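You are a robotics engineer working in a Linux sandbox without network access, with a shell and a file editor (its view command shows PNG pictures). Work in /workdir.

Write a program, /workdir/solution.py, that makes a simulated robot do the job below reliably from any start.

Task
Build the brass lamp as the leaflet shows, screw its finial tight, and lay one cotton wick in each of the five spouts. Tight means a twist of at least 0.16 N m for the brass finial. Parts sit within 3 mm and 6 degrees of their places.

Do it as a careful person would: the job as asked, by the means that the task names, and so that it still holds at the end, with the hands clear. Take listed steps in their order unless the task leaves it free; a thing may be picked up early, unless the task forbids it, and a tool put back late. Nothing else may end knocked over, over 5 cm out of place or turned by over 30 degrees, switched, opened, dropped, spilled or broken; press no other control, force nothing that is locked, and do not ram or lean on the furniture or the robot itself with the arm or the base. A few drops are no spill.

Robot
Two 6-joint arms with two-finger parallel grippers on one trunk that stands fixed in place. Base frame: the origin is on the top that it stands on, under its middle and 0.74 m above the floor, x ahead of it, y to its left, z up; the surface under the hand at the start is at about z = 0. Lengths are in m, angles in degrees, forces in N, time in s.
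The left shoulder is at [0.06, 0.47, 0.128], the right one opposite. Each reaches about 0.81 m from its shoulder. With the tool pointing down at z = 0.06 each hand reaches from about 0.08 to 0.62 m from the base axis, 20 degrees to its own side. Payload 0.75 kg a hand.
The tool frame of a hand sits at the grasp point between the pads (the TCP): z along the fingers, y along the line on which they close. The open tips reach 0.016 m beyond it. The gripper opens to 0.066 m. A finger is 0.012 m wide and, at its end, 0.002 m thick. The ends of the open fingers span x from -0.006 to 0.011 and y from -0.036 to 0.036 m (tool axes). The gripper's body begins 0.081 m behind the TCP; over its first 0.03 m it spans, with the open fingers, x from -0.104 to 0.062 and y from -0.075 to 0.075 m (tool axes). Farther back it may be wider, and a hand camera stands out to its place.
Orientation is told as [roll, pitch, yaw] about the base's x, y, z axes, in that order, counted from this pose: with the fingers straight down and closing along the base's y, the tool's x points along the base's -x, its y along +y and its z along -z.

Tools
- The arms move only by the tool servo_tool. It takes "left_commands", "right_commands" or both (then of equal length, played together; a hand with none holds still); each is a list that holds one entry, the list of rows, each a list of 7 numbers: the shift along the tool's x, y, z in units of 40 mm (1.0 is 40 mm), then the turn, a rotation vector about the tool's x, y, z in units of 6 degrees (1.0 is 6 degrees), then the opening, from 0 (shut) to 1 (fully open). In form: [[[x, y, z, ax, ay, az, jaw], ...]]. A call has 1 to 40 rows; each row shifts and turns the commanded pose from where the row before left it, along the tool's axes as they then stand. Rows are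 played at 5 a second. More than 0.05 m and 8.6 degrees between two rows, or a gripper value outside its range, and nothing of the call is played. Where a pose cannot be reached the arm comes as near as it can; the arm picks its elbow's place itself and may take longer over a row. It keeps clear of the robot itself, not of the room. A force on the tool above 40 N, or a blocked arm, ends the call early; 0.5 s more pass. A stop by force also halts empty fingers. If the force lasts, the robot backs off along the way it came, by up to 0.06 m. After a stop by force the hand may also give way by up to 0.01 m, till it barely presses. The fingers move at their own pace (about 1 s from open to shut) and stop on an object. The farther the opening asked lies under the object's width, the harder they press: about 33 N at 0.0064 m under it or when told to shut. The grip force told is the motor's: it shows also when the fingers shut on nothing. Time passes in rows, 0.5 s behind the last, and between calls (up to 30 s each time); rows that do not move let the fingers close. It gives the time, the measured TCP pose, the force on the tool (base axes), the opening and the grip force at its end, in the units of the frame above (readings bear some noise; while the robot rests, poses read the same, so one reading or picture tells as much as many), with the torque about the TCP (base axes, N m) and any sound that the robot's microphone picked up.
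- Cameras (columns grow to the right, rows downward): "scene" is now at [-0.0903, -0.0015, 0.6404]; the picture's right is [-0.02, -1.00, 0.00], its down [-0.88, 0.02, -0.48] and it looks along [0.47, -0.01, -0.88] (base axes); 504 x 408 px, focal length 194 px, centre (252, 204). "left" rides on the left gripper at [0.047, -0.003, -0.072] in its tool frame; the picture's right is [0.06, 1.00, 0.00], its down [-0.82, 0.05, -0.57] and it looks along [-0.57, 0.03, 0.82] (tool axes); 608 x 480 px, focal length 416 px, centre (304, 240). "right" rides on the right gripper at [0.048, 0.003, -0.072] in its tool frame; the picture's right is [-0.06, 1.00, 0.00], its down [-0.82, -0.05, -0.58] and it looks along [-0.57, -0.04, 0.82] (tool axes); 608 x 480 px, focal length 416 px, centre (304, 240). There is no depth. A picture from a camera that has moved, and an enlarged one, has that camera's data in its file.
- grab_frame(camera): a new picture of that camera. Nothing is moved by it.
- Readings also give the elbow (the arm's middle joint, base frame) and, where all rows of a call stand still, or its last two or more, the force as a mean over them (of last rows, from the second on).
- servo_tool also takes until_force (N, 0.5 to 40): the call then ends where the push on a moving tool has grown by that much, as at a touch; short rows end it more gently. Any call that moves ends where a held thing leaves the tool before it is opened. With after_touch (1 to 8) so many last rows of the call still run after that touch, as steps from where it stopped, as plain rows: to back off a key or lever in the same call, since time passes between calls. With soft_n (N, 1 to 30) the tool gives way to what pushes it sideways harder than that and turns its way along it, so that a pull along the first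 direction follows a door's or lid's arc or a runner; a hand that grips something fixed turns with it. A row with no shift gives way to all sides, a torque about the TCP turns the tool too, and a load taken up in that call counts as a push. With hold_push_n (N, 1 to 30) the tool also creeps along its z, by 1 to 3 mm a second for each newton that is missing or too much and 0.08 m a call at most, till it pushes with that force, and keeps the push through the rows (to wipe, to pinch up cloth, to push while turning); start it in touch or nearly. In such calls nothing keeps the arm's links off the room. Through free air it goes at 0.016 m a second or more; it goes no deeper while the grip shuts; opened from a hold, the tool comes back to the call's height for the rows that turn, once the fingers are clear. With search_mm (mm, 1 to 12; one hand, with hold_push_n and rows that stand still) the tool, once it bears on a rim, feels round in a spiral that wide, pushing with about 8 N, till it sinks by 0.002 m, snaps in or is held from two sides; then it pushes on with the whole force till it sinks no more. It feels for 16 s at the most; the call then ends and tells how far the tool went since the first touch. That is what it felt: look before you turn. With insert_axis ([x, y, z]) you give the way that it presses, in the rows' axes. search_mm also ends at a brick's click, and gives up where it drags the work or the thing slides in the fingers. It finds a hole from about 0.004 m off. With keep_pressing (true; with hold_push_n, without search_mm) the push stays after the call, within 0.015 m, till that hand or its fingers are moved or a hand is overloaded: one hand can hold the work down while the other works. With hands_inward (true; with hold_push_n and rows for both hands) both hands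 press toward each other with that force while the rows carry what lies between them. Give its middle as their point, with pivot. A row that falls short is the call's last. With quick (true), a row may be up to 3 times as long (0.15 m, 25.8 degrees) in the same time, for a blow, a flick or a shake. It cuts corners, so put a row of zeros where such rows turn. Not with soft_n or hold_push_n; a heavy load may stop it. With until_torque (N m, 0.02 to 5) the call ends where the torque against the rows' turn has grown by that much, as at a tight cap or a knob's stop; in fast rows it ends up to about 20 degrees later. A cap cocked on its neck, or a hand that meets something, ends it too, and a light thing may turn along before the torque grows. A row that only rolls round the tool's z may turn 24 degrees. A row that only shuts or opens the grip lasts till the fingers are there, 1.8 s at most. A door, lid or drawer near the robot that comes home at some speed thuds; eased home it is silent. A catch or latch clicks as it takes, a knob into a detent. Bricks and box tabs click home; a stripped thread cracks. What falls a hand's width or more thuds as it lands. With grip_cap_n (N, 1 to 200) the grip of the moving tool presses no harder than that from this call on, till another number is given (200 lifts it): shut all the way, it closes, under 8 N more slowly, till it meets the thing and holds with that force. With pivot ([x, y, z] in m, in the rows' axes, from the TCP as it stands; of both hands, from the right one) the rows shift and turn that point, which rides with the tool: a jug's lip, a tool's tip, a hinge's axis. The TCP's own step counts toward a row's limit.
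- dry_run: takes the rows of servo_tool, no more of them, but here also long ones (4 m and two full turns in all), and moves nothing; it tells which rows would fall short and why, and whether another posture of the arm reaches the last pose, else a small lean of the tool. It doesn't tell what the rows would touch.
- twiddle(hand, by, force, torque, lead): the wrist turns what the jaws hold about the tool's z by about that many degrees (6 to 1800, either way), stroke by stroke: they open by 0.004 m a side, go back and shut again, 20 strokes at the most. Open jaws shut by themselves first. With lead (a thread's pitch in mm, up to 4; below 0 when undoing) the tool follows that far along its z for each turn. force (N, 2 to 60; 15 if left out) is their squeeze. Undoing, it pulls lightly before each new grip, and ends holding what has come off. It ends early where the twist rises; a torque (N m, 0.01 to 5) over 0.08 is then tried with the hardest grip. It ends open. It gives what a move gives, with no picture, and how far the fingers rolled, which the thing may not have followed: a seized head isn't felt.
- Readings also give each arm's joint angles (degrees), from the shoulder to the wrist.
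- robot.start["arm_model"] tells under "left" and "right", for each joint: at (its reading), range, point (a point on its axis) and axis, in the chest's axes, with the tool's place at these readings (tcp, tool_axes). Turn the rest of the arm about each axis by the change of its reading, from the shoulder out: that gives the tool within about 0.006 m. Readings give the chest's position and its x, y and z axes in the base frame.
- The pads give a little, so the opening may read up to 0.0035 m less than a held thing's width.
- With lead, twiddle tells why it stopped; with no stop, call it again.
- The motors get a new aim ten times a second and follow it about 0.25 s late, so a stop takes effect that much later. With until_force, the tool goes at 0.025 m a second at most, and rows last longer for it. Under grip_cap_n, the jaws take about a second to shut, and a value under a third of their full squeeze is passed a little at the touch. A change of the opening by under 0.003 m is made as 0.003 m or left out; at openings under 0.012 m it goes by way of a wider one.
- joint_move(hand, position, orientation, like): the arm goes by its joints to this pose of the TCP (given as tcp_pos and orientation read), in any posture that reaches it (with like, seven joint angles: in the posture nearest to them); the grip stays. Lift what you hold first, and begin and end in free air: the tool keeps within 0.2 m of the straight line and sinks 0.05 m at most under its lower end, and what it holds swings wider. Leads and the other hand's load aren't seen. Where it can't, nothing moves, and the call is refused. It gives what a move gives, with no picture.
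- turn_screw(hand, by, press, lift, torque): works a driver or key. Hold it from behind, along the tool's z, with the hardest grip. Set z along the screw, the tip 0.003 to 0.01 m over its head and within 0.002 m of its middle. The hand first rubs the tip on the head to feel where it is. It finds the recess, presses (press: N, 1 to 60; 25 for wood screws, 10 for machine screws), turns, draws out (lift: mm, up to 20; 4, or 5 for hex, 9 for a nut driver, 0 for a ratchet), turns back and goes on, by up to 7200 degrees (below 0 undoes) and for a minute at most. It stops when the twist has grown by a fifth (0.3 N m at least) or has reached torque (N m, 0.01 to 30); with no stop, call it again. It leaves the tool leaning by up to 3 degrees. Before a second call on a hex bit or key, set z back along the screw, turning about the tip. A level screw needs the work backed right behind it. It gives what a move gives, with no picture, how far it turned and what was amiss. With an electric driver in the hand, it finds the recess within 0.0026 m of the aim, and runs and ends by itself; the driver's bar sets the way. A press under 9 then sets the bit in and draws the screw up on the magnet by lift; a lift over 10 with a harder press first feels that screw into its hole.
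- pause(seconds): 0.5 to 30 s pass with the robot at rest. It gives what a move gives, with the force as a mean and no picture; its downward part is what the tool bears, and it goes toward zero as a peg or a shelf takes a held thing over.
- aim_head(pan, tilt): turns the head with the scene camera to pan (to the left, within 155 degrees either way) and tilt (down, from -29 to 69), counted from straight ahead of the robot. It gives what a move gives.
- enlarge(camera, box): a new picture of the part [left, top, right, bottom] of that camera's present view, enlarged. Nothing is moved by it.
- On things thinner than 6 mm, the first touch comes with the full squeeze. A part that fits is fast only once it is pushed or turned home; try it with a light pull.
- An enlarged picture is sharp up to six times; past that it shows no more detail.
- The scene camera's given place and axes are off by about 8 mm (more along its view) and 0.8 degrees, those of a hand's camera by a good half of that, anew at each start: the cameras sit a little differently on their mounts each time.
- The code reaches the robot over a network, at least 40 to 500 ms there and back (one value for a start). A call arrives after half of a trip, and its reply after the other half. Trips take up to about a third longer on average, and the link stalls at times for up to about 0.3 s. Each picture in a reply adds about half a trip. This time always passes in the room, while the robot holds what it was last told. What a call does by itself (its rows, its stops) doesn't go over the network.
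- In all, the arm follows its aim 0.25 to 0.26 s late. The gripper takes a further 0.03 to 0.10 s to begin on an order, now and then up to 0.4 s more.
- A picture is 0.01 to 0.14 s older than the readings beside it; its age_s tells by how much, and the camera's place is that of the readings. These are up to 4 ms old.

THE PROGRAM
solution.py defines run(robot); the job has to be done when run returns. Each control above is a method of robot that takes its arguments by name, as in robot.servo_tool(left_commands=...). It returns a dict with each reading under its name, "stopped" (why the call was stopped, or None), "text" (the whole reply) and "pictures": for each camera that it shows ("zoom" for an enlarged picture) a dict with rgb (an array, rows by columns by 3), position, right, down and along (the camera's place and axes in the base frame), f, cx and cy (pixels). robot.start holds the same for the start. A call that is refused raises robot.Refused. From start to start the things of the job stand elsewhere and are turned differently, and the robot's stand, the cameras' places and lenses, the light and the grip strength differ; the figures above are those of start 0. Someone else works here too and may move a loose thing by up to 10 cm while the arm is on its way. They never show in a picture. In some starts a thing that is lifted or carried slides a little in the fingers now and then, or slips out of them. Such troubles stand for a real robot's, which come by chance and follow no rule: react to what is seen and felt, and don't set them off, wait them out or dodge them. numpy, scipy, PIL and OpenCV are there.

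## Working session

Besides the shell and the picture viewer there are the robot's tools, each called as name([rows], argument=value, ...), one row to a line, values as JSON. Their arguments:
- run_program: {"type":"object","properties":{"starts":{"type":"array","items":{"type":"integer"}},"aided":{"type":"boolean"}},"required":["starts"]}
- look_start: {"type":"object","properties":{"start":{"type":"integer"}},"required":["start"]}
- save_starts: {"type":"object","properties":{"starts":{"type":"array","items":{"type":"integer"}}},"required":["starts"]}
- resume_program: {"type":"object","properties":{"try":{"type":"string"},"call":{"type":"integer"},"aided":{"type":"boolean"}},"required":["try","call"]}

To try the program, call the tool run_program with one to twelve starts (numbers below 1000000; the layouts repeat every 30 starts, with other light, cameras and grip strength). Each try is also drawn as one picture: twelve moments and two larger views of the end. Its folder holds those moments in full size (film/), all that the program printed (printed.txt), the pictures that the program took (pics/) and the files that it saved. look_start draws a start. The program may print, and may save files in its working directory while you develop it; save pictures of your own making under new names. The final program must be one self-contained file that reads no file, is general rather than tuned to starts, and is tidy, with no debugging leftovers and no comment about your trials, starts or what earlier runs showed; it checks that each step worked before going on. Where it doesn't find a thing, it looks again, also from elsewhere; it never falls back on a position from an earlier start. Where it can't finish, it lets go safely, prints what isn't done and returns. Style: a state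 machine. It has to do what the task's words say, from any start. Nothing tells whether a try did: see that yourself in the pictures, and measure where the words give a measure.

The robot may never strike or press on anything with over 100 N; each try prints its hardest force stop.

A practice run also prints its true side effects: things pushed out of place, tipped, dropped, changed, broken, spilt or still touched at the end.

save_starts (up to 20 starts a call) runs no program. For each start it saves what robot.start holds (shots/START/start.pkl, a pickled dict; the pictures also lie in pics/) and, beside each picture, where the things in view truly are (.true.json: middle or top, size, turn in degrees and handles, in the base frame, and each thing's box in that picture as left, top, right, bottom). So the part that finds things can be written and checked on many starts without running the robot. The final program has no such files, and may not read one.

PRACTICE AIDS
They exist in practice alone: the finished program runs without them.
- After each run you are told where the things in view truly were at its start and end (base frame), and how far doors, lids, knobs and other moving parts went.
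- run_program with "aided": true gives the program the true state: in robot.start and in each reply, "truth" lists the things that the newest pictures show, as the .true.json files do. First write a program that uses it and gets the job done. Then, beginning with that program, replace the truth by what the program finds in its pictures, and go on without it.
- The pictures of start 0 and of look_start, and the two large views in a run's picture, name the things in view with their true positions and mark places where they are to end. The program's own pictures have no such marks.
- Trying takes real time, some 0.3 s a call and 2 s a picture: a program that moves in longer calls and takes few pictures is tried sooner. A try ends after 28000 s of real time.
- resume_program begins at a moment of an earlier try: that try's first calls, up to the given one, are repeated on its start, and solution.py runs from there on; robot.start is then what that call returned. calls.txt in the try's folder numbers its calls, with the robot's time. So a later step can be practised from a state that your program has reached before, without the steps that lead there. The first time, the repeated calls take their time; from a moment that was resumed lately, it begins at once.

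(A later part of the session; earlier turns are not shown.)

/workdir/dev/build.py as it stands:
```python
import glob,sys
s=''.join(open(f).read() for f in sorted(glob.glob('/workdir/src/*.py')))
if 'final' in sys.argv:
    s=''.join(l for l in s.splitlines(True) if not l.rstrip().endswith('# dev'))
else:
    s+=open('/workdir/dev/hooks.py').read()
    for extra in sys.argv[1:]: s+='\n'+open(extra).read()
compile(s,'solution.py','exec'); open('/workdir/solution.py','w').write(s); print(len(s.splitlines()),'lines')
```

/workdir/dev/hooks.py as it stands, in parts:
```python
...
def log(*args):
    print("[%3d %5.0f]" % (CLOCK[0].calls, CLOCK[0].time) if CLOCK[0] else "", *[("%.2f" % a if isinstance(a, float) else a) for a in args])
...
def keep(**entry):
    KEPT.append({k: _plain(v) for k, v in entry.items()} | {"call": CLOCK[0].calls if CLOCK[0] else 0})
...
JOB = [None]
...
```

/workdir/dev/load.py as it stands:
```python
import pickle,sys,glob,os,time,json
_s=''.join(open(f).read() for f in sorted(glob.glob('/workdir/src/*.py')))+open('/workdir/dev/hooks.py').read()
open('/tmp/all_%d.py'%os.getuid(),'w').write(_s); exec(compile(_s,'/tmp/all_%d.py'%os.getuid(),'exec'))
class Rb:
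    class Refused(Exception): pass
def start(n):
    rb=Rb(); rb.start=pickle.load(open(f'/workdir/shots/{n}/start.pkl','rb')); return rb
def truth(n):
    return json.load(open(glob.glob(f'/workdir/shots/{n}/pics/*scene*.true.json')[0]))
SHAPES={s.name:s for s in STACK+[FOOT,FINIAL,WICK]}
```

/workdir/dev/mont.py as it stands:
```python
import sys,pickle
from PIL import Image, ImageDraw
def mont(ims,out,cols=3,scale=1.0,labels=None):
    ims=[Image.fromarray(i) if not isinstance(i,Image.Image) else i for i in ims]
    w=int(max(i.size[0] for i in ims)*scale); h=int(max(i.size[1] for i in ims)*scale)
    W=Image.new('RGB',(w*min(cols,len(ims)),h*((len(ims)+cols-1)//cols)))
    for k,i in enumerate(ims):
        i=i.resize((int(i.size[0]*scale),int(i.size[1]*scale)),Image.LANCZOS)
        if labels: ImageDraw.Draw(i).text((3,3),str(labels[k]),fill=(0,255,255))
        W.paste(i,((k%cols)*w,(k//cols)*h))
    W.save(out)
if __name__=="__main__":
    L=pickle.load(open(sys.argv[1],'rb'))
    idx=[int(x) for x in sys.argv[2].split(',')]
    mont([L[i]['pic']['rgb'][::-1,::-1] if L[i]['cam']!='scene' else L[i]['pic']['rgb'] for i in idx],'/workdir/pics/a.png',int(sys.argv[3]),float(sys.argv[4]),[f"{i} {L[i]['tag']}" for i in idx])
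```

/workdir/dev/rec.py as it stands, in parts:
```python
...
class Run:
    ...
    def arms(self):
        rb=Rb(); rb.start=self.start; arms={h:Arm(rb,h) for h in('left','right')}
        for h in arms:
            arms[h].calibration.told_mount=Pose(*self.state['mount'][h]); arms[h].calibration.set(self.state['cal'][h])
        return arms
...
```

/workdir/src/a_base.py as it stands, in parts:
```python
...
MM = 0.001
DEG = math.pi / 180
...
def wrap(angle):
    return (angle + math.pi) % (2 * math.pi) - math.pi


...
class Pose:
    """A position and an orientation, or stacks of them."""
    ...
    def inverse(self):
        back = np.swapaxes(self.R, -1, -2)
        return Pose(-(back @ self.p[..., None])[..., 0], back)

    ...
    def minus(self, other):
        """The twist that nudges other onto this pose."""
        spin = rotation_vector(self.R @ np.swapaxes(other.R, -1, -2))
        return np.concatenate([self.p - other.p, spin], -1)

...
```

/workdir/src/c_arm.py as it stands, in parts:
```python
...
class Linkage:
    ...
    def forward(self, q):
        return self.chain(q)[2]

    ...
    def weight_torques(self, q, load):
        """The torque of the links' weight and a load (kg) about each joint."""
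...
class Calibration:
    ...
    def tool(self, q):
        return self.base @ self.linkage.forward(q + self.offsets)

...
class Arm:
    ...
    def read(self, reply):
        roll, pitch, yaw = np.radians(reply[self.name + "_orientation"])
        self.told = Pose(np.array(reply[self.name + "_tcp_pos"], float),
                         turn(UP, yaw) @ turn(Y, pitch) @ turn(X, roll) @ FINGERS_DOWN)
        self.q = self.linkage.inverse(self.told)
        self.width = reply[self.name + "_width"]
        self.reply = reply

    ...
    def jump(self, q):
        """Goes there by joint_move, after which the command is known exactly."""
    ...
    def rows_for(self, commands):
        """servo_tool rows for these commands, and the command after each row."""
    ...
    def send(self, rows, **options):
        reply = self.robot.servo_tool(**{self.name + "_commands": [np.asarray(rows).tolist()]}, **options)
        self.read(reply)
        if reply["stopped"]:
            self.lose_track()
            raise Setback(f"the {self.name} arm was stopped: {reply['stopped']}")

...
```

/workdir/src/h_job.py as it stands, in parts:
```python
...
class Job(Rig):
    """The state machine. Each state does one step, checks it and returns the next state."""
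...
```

```bash
cd /workdir; sed -n '/STATE choose/,$p' runs/010_start0/printed.txt | cut -c1-230; echo ======; sed -n '/STATE choose/,$p' runs/010_start4/printed.txt | cut -c1-230 | head -90
```

```text
[ 40    93] STATE choose
[ 40    93] plan bell piece plan_threading left 1.46 tilt 55.00 goal z 0.00 [ -76.9    16.08  124.64   52.72   74.15 -143.75] [ -89.29   41.31   70.94   52.23   86.13 -116.54]
[ 40    93] STATE pick
[ 42    98] close look 0.95552135 [ 0.26 -0.55  0.14] [-0.05  0.23 -1.72]
[ 48   107] at grasp [-0.31  1.61 -0.26]
[ 49   108] closed 26.30 26.63 33.20
[ 51   109] in hand 0.71 95 [0.68 1.39 0.85] [-0.04  0.57  0.06] 26.30
[ 51   109] STATE thread
[ 58   123]   sight right sup 0.81 n 81 rod -0.40 0.190 miss -0.27 lean -1.1 moved [-0.93  0.06 -0.74] [ 1.   -0.05  0.  ]
[ 59   123]   sight left sup 0.77 n 95 rod 0.00 0.000 miss 0.64 lean 0.0 moved [ 0.07  0.   -0.07] [ 0.23 -0.97  0.  ]
[ 61   128]   sight right sup 0.53 n 83 rod -0.90 0.293 miss -0.44 lean -0.7 moved [-0.21 -1.04 -0.71] [ 0.54  0.84 -0.  ]
[ 61   128] measured [-0.28 -0.34] [-1.06 -0.12] gap 11.45 change [-0.55  0.24 -1.06]
[ 65   131]   sight right sup 0.44 n 81 rod -1.00 0.293 miss 0.47 lean 0.0 moved [-0.57 -0.59  0.46] [ 0.54  0.84 -0.  ]
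[ 66   131]   sight left sup 0.73 n 95 rod 0.70 0.286 miss -0.33 lean 0.1 moved [ 0.57 -0.19  1.02] [ 0.23 -0.97  0.  ]
[ 66   131] measured [0.26 0.4 ] [ 0.2 -0.1] gap 6.27 change [0.1  0.42 0.27]
[ 67   134] inside [0.64 0.47 0.29] [-0.1, -16.5, 0.1]
[ 68   134]   sight right sup 0.34 n 88 rod -0.80 0.295 miss 0.62 lean -0.2 moved [-2.77  0.67  0.47] [ 0.53  0.85 -0.  ]
[ 69   136]   down [ 1.03  0.08 22.33] [-1.0, -13.6, 10.4]
[ 70   139]   down [ 0.05  0.97 -3.25] [0.1, -2.1, 0.0]
[ 71   140]   down [0.38 0.94 0.15] [0.0, -1.2, -0.2]
[ 72   142]   down [-0.33  0.54 -0.72] [0.9, -0.9, 0.7]
[ 73   144]   down [-0.39 -0.04 -1.59] [0.2, -0.7, -1.3]
[ 74   146]   release at [-0.29 -0.14  1.77]
[ 77   148] seated 0.56 [ 0.41 -0.88  0.3 ]
[ 77   148] STATE choose
[ 77   148] plan large collar plan_threading left 1.69 tilt 55.00 goal z 0.00 [-105.48   18.64  127.56   69.82   60.65 -142.76] [ -89.38   40.61   70.39   52.12   86.94 -115.56]
[ 77   148] STATE pick
Setback: the left arm finds no free way
[ 78   159] STATE recover
[ 82   170] STATE survey
[ 86   175]    foot [237.47 -31.13  27.78] 0.21 0.89
[ 86   175]    oil dish [ 263.95 -212.3    24.42] 0.23 0.99
[ 86   175]    vase piece [315.72 146.73  34.46] 0.35 1.03
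[ 86   175]    large collar [142.2   94.82  17.29] 0.07 1.01
[ 86   175]    stem bead [186.96 246.22  21.89] 0.08 1.01
[ 86   175]    small collar [123.74 193.66  17.4 ] 0.03 0.98
[ 86   175]    flared piece [230.27 113.32  24.47] 0.05 0.96
[ 86   175]    top sleeve [139.2  -72.99  20.84] 0.10 0.94
[ 86   175]    finial [91.91 -2.47 23.63] 90.58 0.87
[ 86   175]    wick [ 126.55 -206.17   23.2 ] 90.00 0.00
[ 86   175]    wick [ 126.52 -171.05   23.2 ] 90.00 0.00
[ 86   175]    wick [ 126.48 -136.01   23.2 ] 90.00 0.00
[ 86   175]    wick [ 126.04 -241.22   23.2 ] 90.00 0.00
[ 86   175]    wick [ 126.06 -276.34   23.2 ] 90.00 0.00
[ 86   175] STATE calibrate_arms
[ 86   175] STATE choose
[ 86   175] plan large collar plan_threading left 1.69 tilt 55.00 goal z 0.00 [-105.47   18.64  127.57   69.82   60.63 -142.78] [ -89.38   40.51   70.56   52.12   86.9  -115.63]
[ 86   175] STATE pick
[ 88   184] close look 1.0584399 [-0.61 -0.86  0.59] [ 0.01 -0.17  0.52]
[ 90   188] at grasp [-0.36  0.    0.11]
[ 91   189] closed 50.90 54.00 32.80
[ 93   191] in hand 0.47 74 [-0.6   2.4   1.11] [-0.77  3.45  1.09] 50.90
[ 93   191] STATE thread
[101   208]   sight right sup 0.73 n 74 rod -1.00 0.252 miss 6.61 lean -2.6 moved [ 6.21 -0.99 -0.14] [ 0.89  0.46 -0.  ]
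[102   208]   sight left sup 0.71 n 70 rod 0.80 0.269 miss 1.36 lean -1.0 moved [ 6.63 -1.45  0.36] [ 0.23 -0.97  0.  ]
[102   208] measured [7.28 0.31] [-3.04  0.29] gap 11.18 change [ 7.39 -0.45 -0.63]
[108   214]   sight right sup 0.78 n 71 rod -1.00 0.253 miss -0.62 lean -0.2 moved [-0.15 -3.28  0.57] [ 0.89  0.46 -0.  ]
[109   214]   sight left sup 0.44 n 70 rod 0.90 0.267 miss -0.23 lean 0.2 moved [1.05 0.34 0.64] [ 0.22 -0.97  0.  ]
[109   214] measured [-0.73  0.07] [-0.1  -0.22] gap 7.03 change [-0.67  0.87  0.3 ]
[110   218] inside [-0.6   0.66  0.52] [-0.2, -12.4, 1.6]
[111   218]   sight right sup 0.83 n 91 rod -0.90 0.262 miss -0.52 lean -0.0 moved [ 0.38 -3.32  0.25] [ 0.89  0.46 -0.  ]
[112   219]   down [ 0.13  0.82 -1.46] [-1.0, -1.0, 1.7]
[113   221]   down [-0.23  0.22 -0.29] [-1.1, -0.1, 1.3]
[114   223]   down [-0.08  0.08 -0.43] [-0.7, 0.4, 2.1]
[115   225]   down [-0.27  0.07  0.42] [-0.8, 1.7, 3.0]
[116   227]   release at [-0.24  0.02  0.12]
[119   229] seated 0.57 [-0.52 -2.1   0.74]
[119   229] STATE choose
[119   229] plan vase piece plan_threading left 0.64 tilt 35.00 goal z 0.00 [ -67.35   21.07  101.12   33.03   74.24 -125.89] [-82.89  25.18  78.52  34.19  70.43 -87.24]
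[119   229] STATE pick
[121   234] close look 0.88945127 [-0.33 -0.75  0.53] [ 0.04  0.2  -1.19]
[127   242] at grasp [ 0.83 -0.47  0.91]
[128   243] closed 22.40 23.14 33.00
[130   245] in hand 0.61 124 [ 1.56  0.26 -1.3 ] [-1.11  0.55  0.77] 22.40
[130   245] STATE thread
[134   254]   sight right sup 0.74 n 85 rod 3.60 0.114 miss -2.41 lean -0.9 moved [ 0.68 -3.94 -2.15] [ 0.98 -0.22  0.  ]
[135   254]   sight left sup 0.76 n 124 rod 0.00 0.000 miss 0.78 lean -0.3 moved [ 0.2  -0.15 -0.2 ] [-0.14 -0.99  0.  ]
[137   258]   sight right sup 0.43 n 81 rod -4.80 0.017 miss 5.04 lean -1.0 moved [ 1.42  0.28 -1.25] [ 0.53  0.85 -0.  ]
[139   263]   sight right sup 0.80 n 80 rod 3.40 0.219 miss -2.43 lean -0.9 moved [ 0.78 -2.45 -0.7 ] [ 0.98 -0.22  0.  ]
[141   267]   sight right sup 0.44 n 81 rod -4.80 0.016 miss 5.87 lean -1.1 moved [3.23 0.09 1.06] [ 0.54  0.84 -0.  ]
Setback: the vase piece and the rod aren't seen well enough
[141   267] STATE recover
======
[ 39    88] STATE choose
[ 39    88] plan bell piece plan_threading left 1.58 tilt 50.00 goal z 0.00 [ -55.74   18.69  116.17   44.74   79.48 -136.72] [ -80.37   27.64   93.02   50.41   80.2  -117.66]
[ 39    88] STATE pick
[ 41    94] close look 1.0287253 [-0.49 -0.86 -1.39] [-0.04  0.17 -0.86]
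[ 44    99] at grasp [ 0.82  0.08 -0.47]
[ 45   100] closed 27.00 26.63 20.20
[ 47   102] in hand 0.67 104 [-0.12  0.36 -0.85] [-0.35  0.52  0.43] 26.70
[ 47   102] STATE thread
[ 52   113]   sight right sup 0.84 n 80 rod -0.10 0.220 miss -0.06 lean -0.0 moved [ 0.17  1.12 -0.31] [ 0.99  0.15 -0.  ]
[ 53   113]   sight left sup 0.72 n 104 rod 0.00 0.000 miss 0.32 lean -0.1 moved [-0.04  0.01 -0.07] [ 0.4  -0.92  0.  ]
[ 55   118]   sight right sup 0.83 n 79 rod -0.50 0.231 miss -0.92 lean -0.3 moved [-1.42  0.33  0.83] [ 0.85 -0.53  0.  ]
[ 57   124]   sight right sup 0.75 n 80 rod -0.20 0.236 miss -0.03 lean 0.2 moved [-0.09  0.82  0.53] [ 0.79  0.61 -0.  ]
[ 57   124] measured [-0.44  0.8 ] [-0.09  0.43] gap 10.73 change [-0.03  1.35 -0.12]
[ 63   131]   sight right sup 0.69 n 80 rod -0.10 0.240 miss 1.53 lean -0.3 moved [0.35 0.34 0.03] [ 0.79  0.62 -0.  ]
[ 64   131]   sight left sup 0.75 n 103 rod 0.00 0.000 miss 1.44 lean 0.5 moved [-0.01 -1.32 -0.02] [ 0.42 -0.91  0.  ]
[ 66   136]   sight right sup 0.82 n 78 rod 0.00 0.265 miss 1.08 lean -0.1 moved [-0.02 -0.75  0.64] [ 0.93 -0.37  0.  ]
[ 66   136] measured [1.42 0.66] [-0.18 -0.26] gap 5.99 change [0.47 0.49 0.22]
[ 72   143]   sight right sup 0.83 n 79 rod -0.10 0.261 miss -0.14 lean 0.1 moved [-0.46 -0.85  0.11] [ 0.93 -0.37  0.  ]
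[ 73   143]   sight left sup 0.74 n 103 rod 0.00 0.000 miss 1.72 lean 0.3 moved [-0.51 -1.81 -0.25] [ 0.42 -0.91  0.  ]
[ 75   147]   sight right sup 0.68 n 80 rod -0.40 0.236 miss -0.05 lean 0.1 moved [-0.8  -0.12 -0.05] [ 0.79  0.61 -0.  ]
[ 75   147] measured [-0.12  0.08] [ 0.1  -0.02] gap 3.54 change [-0.55  0.21  0.54]
[ 76   150] inside [-0.28 -0.04 -0.13] [0.2, -2.0, -0.3]
[ 77   150]   sight right sup 0.53 n 85 rod -0.40 0.237 miss 0.02 lean 0.1 moved [ 0.35 -0.65 -1.22] [ 0.79  0.62 -0.  ]
[ 78   152]   down [ 0.14 -0.37  0.98] [-1.2, -0.5, -0.2]
[ 79   154]   down [-0.19 -0.19  0.36] [-0.9, -0.5, -0.4]
[ 80   156]   down [ 0.15 -0.12 -0.44] [-2.8, -0.2, 0.7]
[ 81   158]   down [ 0.11 -0.14  0.31] [-0.7, -0.2, 0.2]
[ 82   160]   down [-0.4  -0.16  0.37] [-0.6, -0.4, -0.4]
[ 83   162]   release at [-0.13 -0.35  0.5 ]
[ 86   165] seated 0.69 [ 0.74 -2.07 -2.44]
[ 86   165] STATE choose
[ 86   165] plan large collar plan_threading left 1.47 tilt 55.00 goal z 0.00 [-101.73   23.31  119.21   38.07   85.4  -150.45] [ -81.89   28.53   92.64   54.21   83.51 -119.67]
[ 86   165] STATE pick
[ 88   174] close look 1.0710475 [-2.2  -2.74 -0.23] [ 0.32 -0.13  0.6 ]
[ 91   179] at grasp [0.07 0.45 0.37]
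[ 92   181] closed 53.50 54.00 20.00
[ 94   182] in hand 0.56 82 [-0.33  0.27  0.15] [ 0.05  0.25 -0.07] 53.50
[ 94   182] STATE thread
[ 98   190]   sight right sup 0.74 n 66 rod -0.20 0.228 miss 2.86 lean 0.4 moved [1.95 0.24 0.28] [ 0.78  0.62 -0.  ]
[ 99   190]   sight left sup 0.71 n 82 rod 2.00 0.275 miss -2.75 lean 0.4 moved [ 0.1   0.04 -0.02] [ 0.38 -0.92  0.  ]
[ 99   190] measured [0.97 3.38] [ 0.67 -0.16] gap 12.30 change [0.53 2.38 0.55]
[105   197]   sight right sup 0.76 n 68 rod -0.20 0.232 miss 0.38 lean -0.3 moved [ 0.71 -0.81 -0.5 ] [ 0.78  0.62 -0.  ]
[106   197]   sight left sup 0.70 n 82 rod 2.20 0.282 miss -0.57 lean 0.1 moved [-0.54 -2.37 -0.57] [ 0.41 -0.91  0.  ]
[106   197] measured [-0.01  0.62] [-0.21 -0.23] gap 5.53 change [ 0.24  0.39 -0.21]
[107   200] inside [ 0.52  0.13 -1.22] [-0.7, -1.9, 1.1]
[108   200]   sight right sup 0.77 n 68 rod -0.20 0.224 miss 0.22 lean -0.2 moved [ 0.98 -1.96 -0.52] [ 0.78  0.62 -0.  ]
[109   202]   down [1.16 0.62 0.74] [-0.6, -1.1, 1.9]
[110   204]   down [ 0.82  0.84 -0.05] [1.4, 1.3, 1.4]
[111   206]   down [1.   0.54 0.85] [1.7, 0.2, 2.0]
[112   209]   down [1.15 0.65 0.78] [0.2, 0.1, 1.8]
[113   210]   release at [0.72 0.46 0.59]
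[116   213] seated 0.60 [-1.27 -2.79 -1.47]
[116   213] STATE choose
[116   213] plan vase piece plan_threading left 0.67 tilt 35.00 goal z 0.00 [ -55.31   16.24  109.     41.6    61.32 -106.41] [-75.07  16.13  92.92  36.97  73.9  -94.83]
[116   213] STATE pick
[118   218] close look 0.8629341 [-0.72 -1.64 -1.24] [ 0.32 -0.08  0.43]
[120   222] at grasp [-0.37 -0.17 -0.13]
[121   223] closed 23.00 23.14 19.80
[123   224] in hand 0.67 116 [-0.45  0.05 -0.61] [ 0.07 -0.01 -0.05] 23.00
[123   224] STATE thread
[127   232]   sight right sup 0.79 n 76 rod -0.50 0.182 miss 2.22 lean 0.2 moved [ 2.12  0.12 -0.4 ] [ 0.78  0.62 -0.  ]
[128   232]   sight left sup 0.74 n 116 rod 0.00 0.000 miss 0.13 lean 0.2 moved [ 0.05  0.27 -0.09] [ 0.24 -0.97  0.  ]
[130   236]   sight right sup 0.71 n 78 rod 0.10 0.170 miss 1.05 lean -0.1 moved [ 0.84  1.46 -0.56] [ 1.   -0.04  0.  ]
[132   238]   sight right sup 0.80 n 75 rod -0.50 0.184 miss 2.92 lean 0.2 moved [2.55 0.54 0.78] [ 0.78  0.62 -0.  ]
[132   238] measured [1.16 2.67] [-0.04  0.4 ] gap 10.22 change [ 0.8   2.98 -0.1 ]
[138   245]   sight right sup 0.77 n 75 rod -0.30 0.190 miss -1.54 lean -0.0 moved [ 1.65 -2.95 -0.19] [ 0.78  0.62 -0.  ]
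[139   245]   sight left sup 0.71 n 116 rod 0.00 0.000 miss 2.71 lean 0.7 moved [-0.61 -2.73 -0.03] [ 0.27 -0.96  0.  ]
[141   249]   sight right sup 0.75 n 78 rod 0.10 0.199 miss -1.58 lean 0.7 moved [-0.37 -2.94  0.29] [ 1.   -0.03  0.  ]
[143   252]   sight right sup 0.77 n 73 rod -0.40 0.213 miss -1.21 lean -0.1 moved [ 1.49 -2.36  0.79] [ 0.79  0.61 -0.  ]
[143   252] measured [-1.58 -0.22] [ 0.7  -0.97] gap 5.27 change [-0.36  0.4   0.06]
[149   258]   sight right sup 0.77 n 75 rod -0.50 0.216 miss -0.14 lean -0.0 moved [ 1.87 -3.59 -0.25] [ 0.79  0.61 -0.  ]
[150   258]   sight left sup 0.71 n 116 rod 0.00 0.000 miss 2.26 lean -0.3 moved [-0.73 -3.18  0.11] [ 0.25 -0.97  0.  ]
[152   262]   sight right sup 0.74 n 79 rod 0.20 0.197 miss -0.55 lean 0.1 moved [-0.17 -4.2  -0.3 ] [ 1.   -0.04  0.  ]
[154   264]   sight right sup 0.74 n 75 rod -0.60 0.207 miss 0.15 lean -0.0 moved [ 1.54 -2.85 -0.  ] [ 0.78  0.62 -0.  ]
[154   264] measured [-0.53  0.68] [ 0.05 -0.09] gap 3.60 change [-0.21  0.11  0.09]
[160   271]   sight right sup 0.74 n 74 rod -0.40 0.205 miss -0.08 lean 0.1 moved [ 1.9  -3.61 -0.72] [ 0.78  0.62 -0.  ]
[161   271]   sight left sup 0.72 n 116 rod 0.00 0.000 miss 3.55 lean -0.6 moved [-0.34 -3.3  -0.04] [ 0.26 -0.96  0.  ]
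[163   274]   sight right sup 0.71 n 79 rod 0.10 0.201 miss 0.15 lean -0.0 moved [-0.13 -3.86 -1.2 ] [ 1.   -0.03  0.  ]
[165   277]   sight right sup 0.74 n 75 rod -0.40 0.209 miss -0.26 lean -0.2 moved [ 1.71 -3.12 -1.64] [ 0.78  0.62 -0.  ]
[165   277] measured [ 0.14 -0.44] [-0.01 -0.06] gap 3.42 change [-0.1  -0.04 -0.14]
[166   280] inside [ 0.01 -0.48  6.8 ] [1.9, -9.9, 5.3]
[167   280]   sight right sup 0.71 n 74 rod -0.40 0.232 miss -0.83 lean 1.0 moved [ 2.14 -4.2   0.18] [ 0.78  0.62 -0.  ]
Setback: the vase piece didn't go over the rod
[167   280] STATE recover
```

View /workdir/runs/010_start0/film.png

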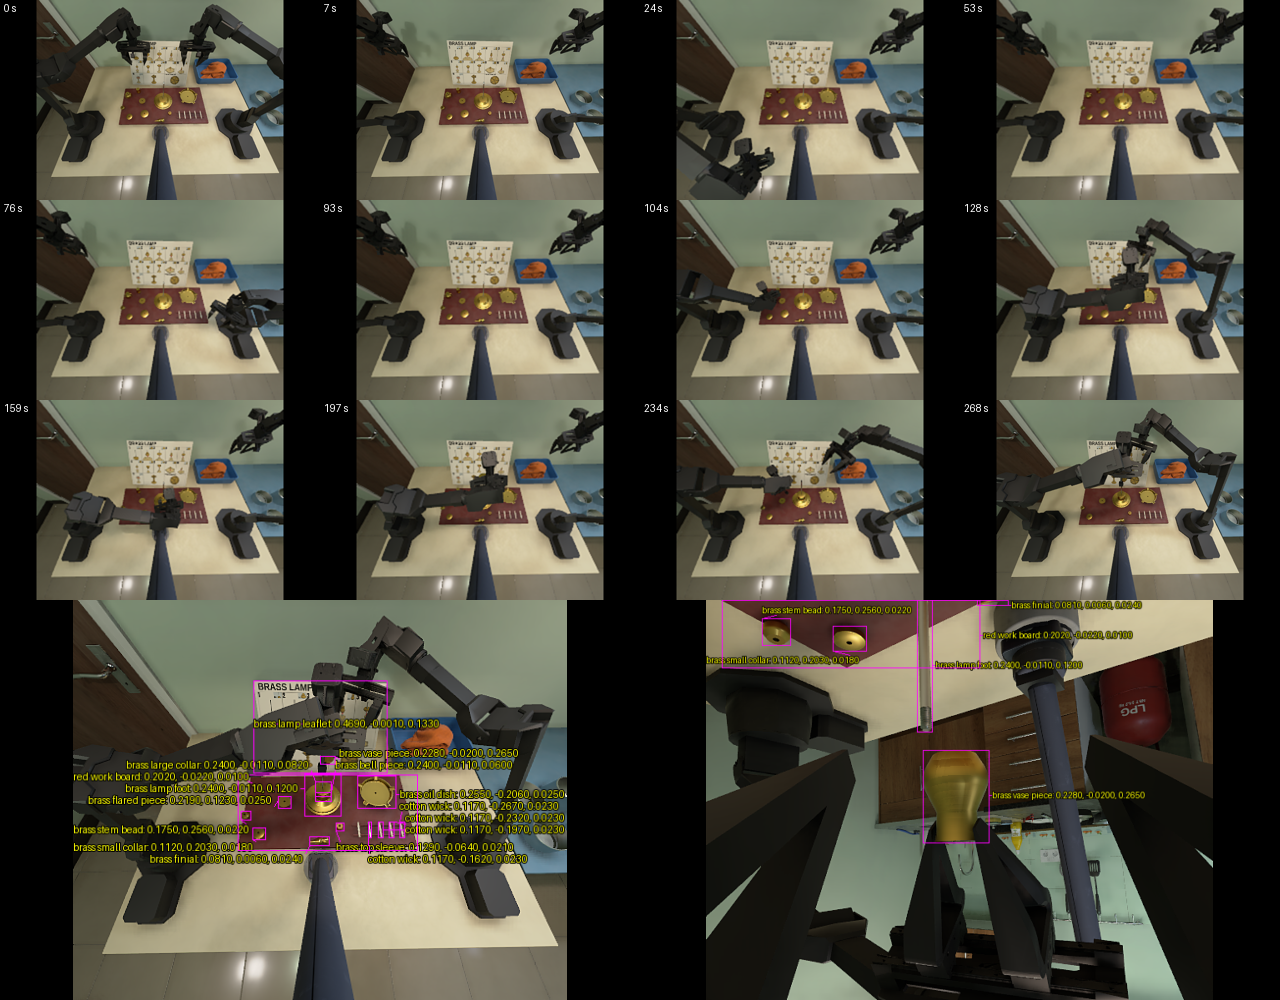

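```bash
cd /workdir && cat > dev/fr.py <<'E'
import sys; _a=sys.argv[1:]; __name__='x'
exec(open('/workdir/dev/rec.py').read())
r=Run(_a[0]); arms=r.arms(); lo,hi=int(_a[1]),int(_a[2])
for k in r.kept:
    if k['kind']=='move' and lo<=k['call']<=hi:
        a=arms[k['arm']]; path=k['path']; d=path[-1]-k['before']; last=path[-1]-(path[-2] if len(path)>1 else k['before'])
        e=a.calibration.tool(k['q']).p-a.calibration.tool(path[-1]).p
        tq=a.linkage.weight_torques(k['q'],0)
        f=lambda v:' '.join('%6.2f'%x for x in v)
        print('%3d %s n%2d s%d'%(k['call'],k['arm'][0],len(path),k['still']),'want',f(np.clip(d/DEG,-99,99)),'| err',f((k['q']-path[-1])/DEG),'| lag',f((k['q']-k['command'])/DEG),'| tq',f(tq[1:5]),'| mm',f(e/MM))
E
python dev/fr.py 010_start4 40 167 | grep ' l '
```

```text
 40 l n15 s1 want -50.67  36.22  10.25  40.86   8.36 -99.00 | err  -0.05   0.17  -0.36  -0.13  -0.17  -0.24 | lag   0.07   0.43  -0.26  -0.22  -0.48   0.07 | tq   5.67   2.77  -0.34  -0.37 | mm   0.56  -2.25  -0.44
 42 l n 5 s1 want   3.73   1.24   5.65   3.12  -7.18  -1.65 | err  -0.00  -0.26  -0.04  -0.05   0.05  -0.12 | lag  -0.09   0.12  -0.19  -0.23   0.21   0.02 | tq   5.53   2.52  -0.32  -0.38 | mm   0.08  -0.33   1.46
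 43 l n 4 s2 want   1.30   1.00   1.32   1.12  -2.14  -0.66 | err   0.12  -0.06  -0.25  -0.17   0.00   0.08 | lag   0.03   0.14  -0.43  -0.39   0.20   0.13 | tq   5.54   2.44  -0.32  -0.38 | mm   0.77  -0.68   0.66
 44 l n 1 s2 want  -0.12   0.06   0.25   0.17  -0.00  -0.08 | err   0.12   0.23  -0.20   0.02   0.08   0.09 | lag   0.20   0.38  -0.56  -0.31   0.28   0.21 | tq   5.54   2.42  -0.32  -0.39 | mm   0.84   0.04  -0.48
 46 l n 5 s0 want  -0.02  -5.19  -1.82  -0.95   4.93   5.07 | err  -0.02  -0.16   0.35  -0.69   0.15  -0.13 | lag  -0.04   2.27   0.59  -0.37  -0.28  -0.04 | tq   5.30   2.70  -0.35  -0.36 | mm  -3.28   1.72  -1.22
 48 l n15 s1 want -24.47   4.89 -48.97   6.26  19.48  41.52 | err   0.03   0.45  -0.30  -0.52   0.15  -0.03 | lag   0.20   0.80   0.60  -0.84  -0.17  -0.03 | tq   6.76   3.63  -0.48  -0.04 | mm  -0.75  -1.48  -3.24
 50 l n 2 s2 want  -0.21  -0.74   3.85   1.29  -2.11  -2.77 | err   0.02  -0.28   0.61  -0.38  -0.15   0.00 | lag   0.20   2.73   0.12  -1.06   0.05   0.18 | tq   6.68   3.65  -0.49  -0.06 | mm  -0.86   1.32  -1.89
 51 l n 1 s2 want  -0.02   0.28  -0.61   0.38   0.15  -0.00 | err  -0.04   0.03   0.10  -0.08  -0.03  -0.29 | lag   0.16   0.69   0.80  -1.03  -0.25  -0.11 | tq   6.70   3.64  -0.49  -0.06 | mm  -0.45  -0.18  -0.96
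 58 l n 1 s2 want   0.05   0.43   0.29  -0.06  -0.21  -0.19 | err  -0.10   0.11   0.12  -0.21   0.14  -0.30 | lag  -0.11   0.79   0.06  -0.38   0.23  -0.12 | tq   6.75   3.64  -0.49  -0.07 | mm  -1.31  -0.05  -1.88
 59 l n 1 s2 want   0.10  -0.11  -0.12   0.21  -0.14   0.30 | err  -0.10   0.07  -0.41   0.00   0.08   0.10 | lag  -0.18   2.92   0.36  -1.01   0.27   0.08 | tq   6.75   3.64  -0.49  -0.06 | mm  -0.59  -1.15   1.40
 60 l n 1 s2 want   0.10  -0.07   0.41  -0.00  -0.08  -0.10 | err  -0.05  -0.11  -0.22   0.21  -0.05   0.16 | lag  -0.20   2.79  -0.20  -0.79   0.19   0.13 | tq   6.74   3.65  -0.49  -0.06 | mm   0.20  -0.45   2.41
 61 l n 1 s2 want   0.05   0.11   0.22  -0.21   0.05  -0.16 | err   0.01  -0.13   0.12  -0.05   0.23   0.04 | lag  -0.17   0.63  -0.02  -0.37  -0.01   0.13 | tq   6.73   3.64  -0.49  -0.07 | mm  -0.38   1.36   0.34
 62 l n 1 s2 want  -0.01   0.13  -0.12   0.05  -0.23  -0.04 | err   0.04   0.16  -0.08   0.24   0.17   0.03 | lag  -0.13   0.82   0.39  -0.76   0.38   0.14 | tq   6.76   3.64  -0.49  -0.07 | mm   0.72   0.27  -0.06
 67 l n 1 s2 want  -0.11  -0.06   0.33  -0.29  -0.22  -0.47 | err   0.04   0.08  -0.26  -0.19   0.02   0.44 | lag   0.24   2.90  -0.31  -0.54   0.35   0.58 | tq   6.76   3.64  -0.49  -0.07 | mm  -0.05  -0.58   0.16
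 68 l n 1 s2 want  -0.04  -0.08   0.26   0.19  -0.02  -0.44 | err  -0.07   0.03  -0.13  -0.03  -0.02   0.08 | lag   0.16   2.90  -0.37  -0.87   0.33   0.52 | tq   6.76   3.64  -0.49  -0.07 | mm  -0.47  -0.69   0.36
 69 l n 1 s2 want   0.07  -0.03   0.13   0.03   0.02  -0.08 | err  -0.03  -0.14   0.33  -0.01  -0.02  -0.38 | lag  -0.21   2.76  -0.00  -0.87   0.17   0.12 | tq   6.74   3.64  -0.49  -0.07 | mm  -0.37   0.82  -0.58
 70 l n 1 s2 want   0.03   0.14  -0.33   0.01   0.02   0.38 | err   0.02  -0.08   0.17   0.03  -0.03  -0.08 | lag  -0.19   0.70   0.59  -0.84   0.02  -0.03 | tq   6.75   3.64  -0.49  -0.07 | mm   0.13   0.52  -0.17
 71 l n 1 s2 want  -0.02   0.08  -0.17  -0.03   0.03   0.08 | err  -0.01  -0.02   0.16   0.02  -0.04  -0.14 | lag  -0.08   0.70   0.70  -0.57  -0.09  -0.14 | tq   6.75   3.64  -0.49  -0.07 | mm  -0.07   0.22  -0.57
 76 l n 6 s2 want  -0.01   0.01   2.23  -0.16  -1.42  -1.80 | err  -0.04   0.06  -0.05   0.02   0.14  -0.37 | lag  -0.07   0.84  -0.15  -0.47   0.48  -0.14 | tq   6.77   3.64  -0.49  -0.09 | mm  -0.34   0.05  -0.12
 78 l n 6 s0 want   0.06   0.34   4.72  -0.41  -3.37  -3.57 | err   0.00  -0.05  -0.12   0.01   0.01  -0.19 | lag  -0.11   0.66  -0.22  -0.47   0.36   0.05 | tq   6.77   3.62  -0.49  -0.12 | mm   0.09  -0.18   0.99
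 79 l n 7 s0 want   0.02   1.26   5.17  -0.19  -4.02  -4.63 | err   0.04  -0.30   0.23  -0.17  -0.40   0.16 | lag  -0.06   0.37   0.05  -0.65  -0.05   0.26 | tq   6.80   3.56  -0.48  -0.16 | mm  -0.05  -0.00   0.39
 80 l n 7 s0 want  -0.02   2.20   3.85   0.32  -3.43  -4.76 | err   0.09   0.17  -0.26  -0.19   0.13   0.28 | lag   0.02   0.64  -0.28  -1.04   0.20   0.49 | tq   6.90   3.44  -0.47  -0.20 | mm   0.30  -0.24  -0.43
 81 l n 7 s0 want  -0.06   2.36   3.47   0.62  -3.78  -4.73 | err  -0.01   0.01  -0.06   0.05   0.05   0.04 | lag   0.04   0.60  -0.26  -0.94   0.21   0.45 | tq   6.98   3.31  -0.45  -0.23 | mm   0.07  -0.16   0.31
 82 l n 7 s0 want   0.04   3.10   2.43   0.64  -3.49  -4.36 | err  -0.01  -0.05  -0.07  -0.13   0.04   0.09 | lag   0.03   0.55  -0.31  -1.09   0.24   0.52 | tq   7.08   3.14  -0.43  -0.27 | mm  -0.32  -0.13   0.38
 83 l n 2 s1 want   0.02   0.62   0.39   0.27  -0.60  -0.80 | err   0.03   0.07  -0.10  -0.13  -0.04   0.05 | lag   0.06   0.64  -0.39  -1.18   0.18   0.54 | tq   7.10   3.11  -0.43  -0.27 | mm  -0.03  -0.32  -0.49
 85 l n 5 s0 want  -4.84  -1.92  -4.93  -2.57   7.65   2.65 | err  -0.03  -0.50   0.22   0.44  -0.37  -0.12 | lag   0.19   2.37   0.63  -0.15  -0.45  -0.22 | tq   7.08   3.29  -0.45  -0.25 | mm   0.76  -0.77   3.36
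 87 l n23 s1 want -20.93  -4.34  23.96 -15.38   6.42 -31.57 | err  -0.03  -0.50   0.23   0.86  -0.17  -0.39 | lag   0.18   0.08  -0.14  -0.29  -0.51   0.14 | tq   5.70   2.35  -0.27  -0.47 | mm   1.99  -1.56   2.75
 89 l n 5 s1 want   3.43   2.15   4.42   1.15  -5.75  -1.58 | err   0.02   0.12  -0.19   0.22  -0.16  -0.21 | lag  -0.18   0.35  -0.40  -0.33   0.04   0.05 | tq   5.62   2.04  -0.25  -0.48 | mm   0.31  -1.74  -0.39
 90 l n 3 s2 want   1.12   0.35   1.88   0.73  -2.00  -0.53 | err   0.08  -0.23   0.06   0.15  -0.06  -0.17 | lag  -0.11   0.08  -0.28  -0.24   0.02  -0.06 | tq   5.53   1.95  -0.24  -0.49 | mm   0.70  -0.40   0.94
 91 l n 1 s2 want  -0.08   0.23  -0.06  -0.15   0.06   0.17 | err  -0.16   0.06   0.10   0.21   0.17   0.16 | lag   0.02   0.21   0.12  -0.08  -0.29  -0.02 | tq   5.54   1.92  -0.24  -0.49 | mm  -0.00   0.44   0.30
 93 l n 5 s0 want  -0.04  -5.88  -0.85  -0.25   5.33   4.13 | err   0.01   0.17   0.27   0.03  -0.20   0.02 | lag   0.03   1.99   0.53  -0.11  -0.54  -0.05 | tq   5.33   2.23  -0.27  -0.47 | mm   0.36   1.18  -1.67
 95 l n16 s1 want  19.98   0.08 -44.48  16.62   9.42  50.26 | err  -0.00   0.22  -0.40  -0.38  -0.06   0.08 | lag  -0.14   0.44   0.67  -0.65  -0.02   0.02 | tq   6.76   3.63  -0.51  -0.09 | mm  -0.55  -1.68  -0.81
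 96 l n 2 s2 want  -0.17   0.11   2.78   0.73  -1.12  -1.99 | err   0.16   0.14  -0.00  -0.18   0.21   0.30 | lag   0.23   0.52  -0.30  -0.72   0.21   0.29 | tq   6.76   3.61  -0.52  -0.11 | mm   0.55   0.99  -1.40
 97 l n 1 s2 want  -0.16  -0.14   0.00   0.18  -0.21  -0.30 | err   0.12  -0.15   0.14  -0.14  -0.00   0.29 | lag   0.30   2.52  -0.16  -0.81   0.14   0.49 | tq   6.74   3.61  -0.52  -0.11 | mm   0.43   1.08   0.04
100 l n 1 s2 want  -0.36   0.69   0.49   0.43  -0.49  -1.42 | err   0.03  -0.03   0.16   0.03  -0.17  -0.03 | lag   0.29   0.45  -0.14  -0.74  -0.02   0.37 | tq   6.79   3.61  -0.52  -0.12 | mm   0.34  -0.00  -0.56
101 l n 1 s2 want  -0.03   0.03  -0.16  -0.03   0.17   0.03 | err  -0.01   0.00  -0.16   0.07  -0.08   0.13 | lag   0.27   0.45   0.62  -0.29  -0.56   0.30 | tq   6.79   3.61  -0.52  -0.12 | mm   0.16  -0.70   0.87
102 l n 1 s2 want   0.01  -0.00   0.16  -0.07   0.08  -0.13 | err  -0.04   0.03  -0.17  -0.12   0.22  -0.19 | lag   0.16   0.49  -0.36  -0.24  -0.31   0.19 | tq   6.79   3.61  -0.52  -0.12 | mm  -0.62   0.11   0.35
103 l n 1 s2 want   0.04  -0.03   0.17   0.12  -0.22   0.19 | err  -0.03  -0.01   0.02   0.10   0.16   0.04 | lag  -0.16   2.17  -0.28  -0.64   0.19   0.04 | tq   6.79   3.61  -0.52  -0.12 | mm  -0.13   0.51   0.33
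104 l n 1 s2 want   0.03   0.01  -0.02  -0.10  -0.16  -0.04 | err   0.01   0.01  -0.06  -0.10   0.22   0.04 | lag  -0.15   2.17   0.09  -0.30   0.36   0.27 | tq   6.79   3.61  -0.52  -0.12 | mm  -0.32   0.61   0.03
107 l n 8 s2 want   0.07   0.33   1.93  -0.45  -1.50  -1.97 | err   0.03   0.17   0.08   0.13   0.01   0.04 | lag  -0.12   0.63  -0.21  -0.14   0.31   0.29 | tq   6.83   3.59  -0.52  -0.14 | mm   0.49   0.04  -1.26
109 l n 6 s0 want  -0.01   0.85   3.88  -0.42  -2.92  -4.09 | err   0.14  -0.01  -0.05   0.11   0.07   0.19 | lag   0.01   0.44  -0.34  -0.16   0.36   0.44 | tq   6.85   3.53  -0.51  -0.17 | mm   1.15   0.57   0.72
110 l n 7 s0 want  -0.11   1.97   4.22  -0.18  -3.66  -5.15 | err   0.16   0.14  -0.21  -0.09   0.29   0.04 | lag   0.39   0.59  -0.53  -0.29   0.63   0.42 | tq   6.93   3.42  -0.49  -0.22 | mm   0.87   0.75  -0.05
111 l n 7 s0 want  -0.13   2.47   3.44   0.31  -3.72  -4.79 | err   0.13  -0.38   0.39   0.11  -0.43   0.08 | lag   0.42   0.17  -0.09  -0.57   0.11   0.49 | tq   6.98   3.29  -0.48  -0.26 | mm   0.99   0.63   0.87
112 l n 7 s0 want  -0.10   3.59   1.97   0.37  -2.80  -4.65 | err   0.15  -0.06  -0.03   0.03   0.08   0.17 | lag   0.47   0.23  -0.24  -0.57   0.32   0.64 | tq   7.11   3.12  -0.45  -0.29 | mm   1.15   0.61   0.77
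113 l n 2 s1 want  -0.15   0.64   0.34   0.07  -0.59  -0.91 | err   0.11   0.07  -0.02  -0.01   0.02   0.04 | lag   0.39   0.32  -0.25  -0.58   0.32   0.63 | tq   7.14   3.08  -0.45  -0.30 | mm   0.74   0.42  -0.42
115 l n 5 s0 want  -5.02  -1.44  -5.14  -2.57   7.46   2.71 | err  -0.07  -0.23   0.15   0.26  -0.07  -0.18 | lag   0.29   2.35   0.57  -0.00  -0.46  -0.15 | tq   7.16   3.24  -0.47  -0.28 | mm   0.07  -0.09   1.65
117 l n11 s1 want  27.81 -16.53  18.71 -14.58 -21.27  14.22 | err   0.05  -0.23   0.11   0.36   0.00  -0.35 | lag  -0.10   0.03  -0.13  -0.22   0.31   0.27 | tq   5.70   3.34  -0.34  -0.12 | mm   0.92   0.89   1.63
119 l n 5 s1 want   2.84   4.38   2.07   2.21  -5.92  -2.33 | err   0.01   0.26  -0.45  -0.18   0.19   0.04 | lag  -0.11   0.36  -0.61  -0.51   0.50   0.41 | tq   5.98   3.14  -0.32  -0.14 | mm   0.69  -1.33   0.05
120 l n 3 s2 want   1.02   1.04   1.09   1.12  -2.21  -0.79 | err  -0.01   0.03  -0.08  -0.18   0.09  -0.04 | lag  -0.12   0.32  -0.56  -0.63   0.53   0.36 | tq   6.01   3.07  -0.31  -0.14 | mm  -0.34  -0.17  -0.12
122 l n 5 s0 want  -0.02  -4.00  -2.90  -2.38   5.22   5.10 | err  -0.03   0.29   0.08  -0.00   0.28  -0.10 | lag  -0.14   2.29   0.74  -0.08  -0.16  -0.20 | tq   5.86   3.29  -0.33  -0.12 | mm  -0.76   1.22  -2.27
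124 l n15 s1 want -19.49   0.81 -41.78  -4.32  31.84  25.55 | err  -0.35   0.07  -0.09  -0.02  -0.10  -0.17 | lag  -0.03   0.39   0.79  -0.10  -0.34  -0.34 | tq   6.36   3.69  -0.36   0.05 | mm  -2.22  -2.04  -0.02
125 l n 3 s2 want   0.36  -0.68   3.70   0.01  -2.42  -1.25 | err  -0.05   0.30  -0.10  -0.26   0.01   0.22 | lag  -0.17   2.73  -0.63  -0.36   0.51   0.60 | tq   6.36   3.72  -0.36   0.04 | mm  -0.77  -1.46  -2.30
126 l n 1 s2 want   0.05  -0.30   0.10   0.26  -0.01  -0.22 | err   0.03   0.00   0.26  -0.03  -0.25  -0.15 | lag  -0.13   2.63  -0.34  -0.61   0.26   0.38 | tq   6.33   3.73  -0.36   0.04 | mm   0.22  -0.26  -1.38
133 l n 1 s2 want  -0.27   0.69  -0.16   0.09   0.04  -0.29 | err  -0.17   0.20  -0.37   0.31   0.44  -0.44 | lag  -0.10   0.57   0.47  -0.29   0.13  -0.02 | tq   6.41   3.72  -0.37   0.03 | mm  -0.43  -0.14   0.96
134 l n 1 s2 want   0.17  -0.20   0.37  -0.31  -0.44   0.44 | err   0.05  -0.34   0.50  -0.16  -0.39   0.27 | lag  -0.10   2.33   0.08  -0.26   0.12  -0.02 | tq   6.36   3.73  -0.36   0.04 | mm  -0.18   0.65  -0.30
135 l n 1 s2 want  -0.05   0.34  -0.50   0.16   0.39  -0.27 | err   0.02  -0.25   0.37   0.05  -0.21   0.02 | lag  -0.03   0.26   0.95  -0.33  -0.22   0.14 | tq   6.37   3.73  -0.37   0.03 | mm   0.13   0.85   0.08
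136 l n 1 s2 want  -0.02   0.25  -0.37  -0.05   0.21  -0.02 | err  -0.03   0.21  -0.27   0.10   0.18  -0.08 | lag  -0.06   0.55   0.57  -0.11   0.02   0.06 | tq   6.41   3.73  -0.37   0.03 | mm   0.16  -0.54  -0.03
137 l n 1 s2 want   0.03  -0.21   0.27  -0.10  -0.18   0.08 | err  -0.02   0.15  -0.23  -0.29   0.14   0.26 | lag  -0.12   2.58  -0.30  -0.43   0.37   0.16 | tq   6.41   3.73  -0.36   0.03 | mm  -0.84  -0.75  -0.53
144 l n 1 s2 want  -0.00  -0.94   1.79   0.36  -1.64  -1.09 | err   0.03   0.10  -0.27  -0.29   0.20   0.35 | lag  -0.10   2.60  -0.50  -0.64   0.53   0.48 | tq   6.33   3.74  -0.36   0.04 | mm  -0.59  -0.36   0.06
145 l n 1 s2 want  -0.03  -0.10   0.27   0.29  -0.20  -0.35 | err   0.03   0.06  -0.21  -0.30   0.18   0.34 | lag  -0.03   2.63  -0.63  -0.85   0.65   0.71 | tq   6.33   3.74  -0.36   0.04 | mm  -0.59  -0.16   0.06
146 l n 1 s2 want  -0.03  -0.06   0.21   0.30  -0.18  -0.34 | err   0.04   0.01   0.23   0.16  -0.20  -0.36 | lag   0.01   2.62  -0.33  -0.60   0.40   0.25 | tq   6.33   3.75  -0.37   0.04 | mm   0.77   0.13  -0.95
147 l n 1 s2 want  -0.04  -0.01  -0.23  -0.16   0.20   0.36 | err   0.04  -0.01  -0.34   0.16   0.21  -0.18 | lag   0.01   2.61   0.32  -0.18   0.18  -0.10 | tq   6.32   3.74  -0.37   0.04 | mm   0.72   0.36   2.18
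148 l n 1 s2 want  -0.04   0.01   0.34  -0.16  -0.21   0.18 | err   0.02  -0.07   0.09  -0.11   0.08  -0.00 | lag   0.02   2.31  -0.32  -0.34   0.54  -0.05 | tq   6.32   3.74  -0.37   0.04 | mm  -0.30   0.64  -0.15
155 l n 1 s2 want   0.03   0.10  -0.20   0.02  -0.02   0.03 | err  -0.04  -0.03   0.24   0.12  -0.17  -0.08 | lag  -0.13   0.45   0.67  -0.33   0.26  -0.12 | tq   6.32   3.75  -0.37   0.04 | mm   0.03  -0.02  -0.76
156 l n 1 s2 want   0.04   0.03  -0.24  -0.12   0.17   0.08 | err  -0.03   0.01   0.06   0.11  -0.18   0.17 | lag  -0.15   0.47   0.66  -0.19  -0.06   0.13 | tq   6.33   3.75  -0.37   0.04 | mm   0.23  -0.52  -0.14
157 l n 1 s2 want   0.03  -0.01  -0.06  -0.11   0.18  -0.17 | err   0.03  -0.03   0.10  -0.01  -0.27   0.06 | lag  -0.12   0.60   0.74  -0.24  -0.28   0.42 | tq   6.32   3.75  -0.37   0.04 | mm   0.33  -0.52  -0.23
158 l n 1 s2 want  -0.03   0.03  -0.10   0.01   0.27  -0.06 | err   0.06   0.01  -0.13   0.03   0.08   0.03 | lag   0.01   0.50   0.57  -0.26  -0.12   0.43 | tq   6.33   3.75  -0.37   0.04 | mm   0.46   0.20   0.65
159 l n 1 s2 want  -0.06  -0.01   0.13  -0.03  -0.08  -0.03 | err   0.04   0.03  -0.06   0.02   0.03  -0.20 | lag   0.06   0.71  -0.40  -0.23   0.55   0.23 | tq   6.33   3.75  -0.37   0.04 | mm   0.35   0.09   0.15
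166 l n 6 s2 want   0.02  -0.41   2.77  -0.06  -1.98  -1.39 | err  -0.08  -0.63  -0.31   0.13  -0.07  -0.20 | lag  -0.05   1.97  -0.70  -0.11   0.47   0.22 | tq   6.25   3.77  -0.37   0.04 | mm  -0.34   0.43   6.83
```

```bash
cd /workdir && cat > dev/fr2.py <<'E'
import sys; _a=sys.argv[1:]; __name__='x'
exec(open('/workdir/dev/rec.py').read())
np.set_printoptions(precision=3,suppress=True,linewidth=200)
for tag in _a:
  r=Run(tag); arms=r.arms()
  for h,a in arms.items():
    D=[];E=[];Q=[]
    for name,args,rep in r.record:
        if isinstance(rep,str) or h+'_tcp_pos' not in rep: continue
        a.read(rep); j=np.radians(np.delete(rep[h+'_joint angles'],2))*a.linkage.signs
        D.append(wrap(a.q-j)/DEG); t=a.told.minus(a.linkage.forward(j)); E.append(np.r_[t[:3]/MM,t[3:]/DEG]); Q.append(j)
    D=np.array(D);E=np.array(E)
    print(tag,h,len(D),'ik-j mean',D.mean(0),'sd',D.std(0)); print('    pose-fk mean',E.mean(0),'sd',E.std(0))
  # picture pose vs. the reading before
  last=None
  for name,args,rep in r.record[40:100]:
    if isinstance(rep,str): continue
    if 'left_tcp_pos' in rep: last=rep
    elif args.get('camera') in arms:
        h=args['camera']; a=arms[h]; p=list(rep['pictures'].values())[0]
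        told=Pose(np.array(p['position']),np.column_stack([p['right'],p['down'],p['along']]))
        q=a.linkage.inverse(told@a.calibration.told_mount.inverse()); j=np.radians(np.delete(last[h+'_joint angles'],2))*a.linkage.signs
        print(h,(q-j)/DEG, p['position'],p['along'])
print(r.record[45][2].keys()); print({k:v for k,v in r.record[45][2].items() if k.startswith('left')})
E
python dev/fr2.py 010_start4
```

```text
010_start4 left 108 ik-j mean [-0.007 -0.003  0.004  0.03   0.016 -0.05 ] sd [0.036 0.038 0.052 0.044 0.057 0.045]
    pose-fk mean [ 0.01   0.057  0.096 -0.007 -0.043  0.034] sd [0.212 0.197 0.303 0.043 0.051 0.057]
010_start4 right 108 ik-j mean [ 0.008  0.035 -0.029  0.038 -0.012  0.041] sd [0.029 0.066 0.128 0.053 0.077 0.064]
    pose-fk mean [ 0.008  0.178 -0.044  0.013  0.039 -0.029] sd [0.222 0.186 0.352 0.05  0.064 0.044]Traceback (most recent call last):
  File "/workdir/dev/fr2.py", line 22, in <module>
    q=a.linkage.inverse(told@a.calibration.told_mount.inverse()); j=np.radians(np.delete(last[h+'_joint angles'],2))*a.linkage.signs
                                                                                         ~~~~^^^^^^^^^^^^^^^^^^^
TypeError: 'NoneType' object is not subscriptable
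```

```bash
cd /workdir && cat > dev/ex4.py <<'E'
def STATE_OF(job): return dict(cal={n: a.calibration.values for n, a in job.arms.items()}, mount={n: (a.calibration.told_mount.p, a.calibration.told_mount.R) for n, a in job.arms.items()})
def main(robot):
    JOB[0] = job = Job(robot); a = job.arms["left"]; r = job.arms["right"]
    r.jump(np.radians([10, -20, 100, 0, 80, 0]))
    a.jump(np.radians([-65, 10, 85, 40, 80, -100]))
    def go(tag, *commands):
        rows, cs = a.rows_for(np.array(commands)); a.send(rows); a.command = cs[-1]
        keep(kind="ex", tag=tag, q=a.q, command=a.command)
        log(tag, "cmd", np.degrees(a.command), "lag", np.degrees(a.q - a.command))
    e = np.eye(6) * DEG
    for j, first, step, n in ((5, 2, 0.12, 16), (0, 1.5, 0.03, 16), (2, 2.0, 0.05, 16), (4, 2, 0.08, 16)):
        go("pre%d" % j, a.command + e[j] * first, a.command + e[j] * first)
        for _ in range(n):
            go("j%d" % j, a.command + e[j] * step, a.command + e[j] * step)
    # the same, each step arriving by way of a shoulder command that is inside its band
    for j, first, step, n in ((5, 2, 0.12, 8), (0, 1.5, 0.03, 8), (2, 2.0, 0.05, 8), (4, 2, 0.08, 8)):
        go("pre%d" % j, a.command + e[j] * first, a.command + e[j] * first)
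        for _ in range(n):
            c = a.command + e[j] * step
            go("k%d" % j, c + 0.4 * e[1], c, c)
E
python dev/build.py dev/ex4.py
```

```text
1871 lines
```

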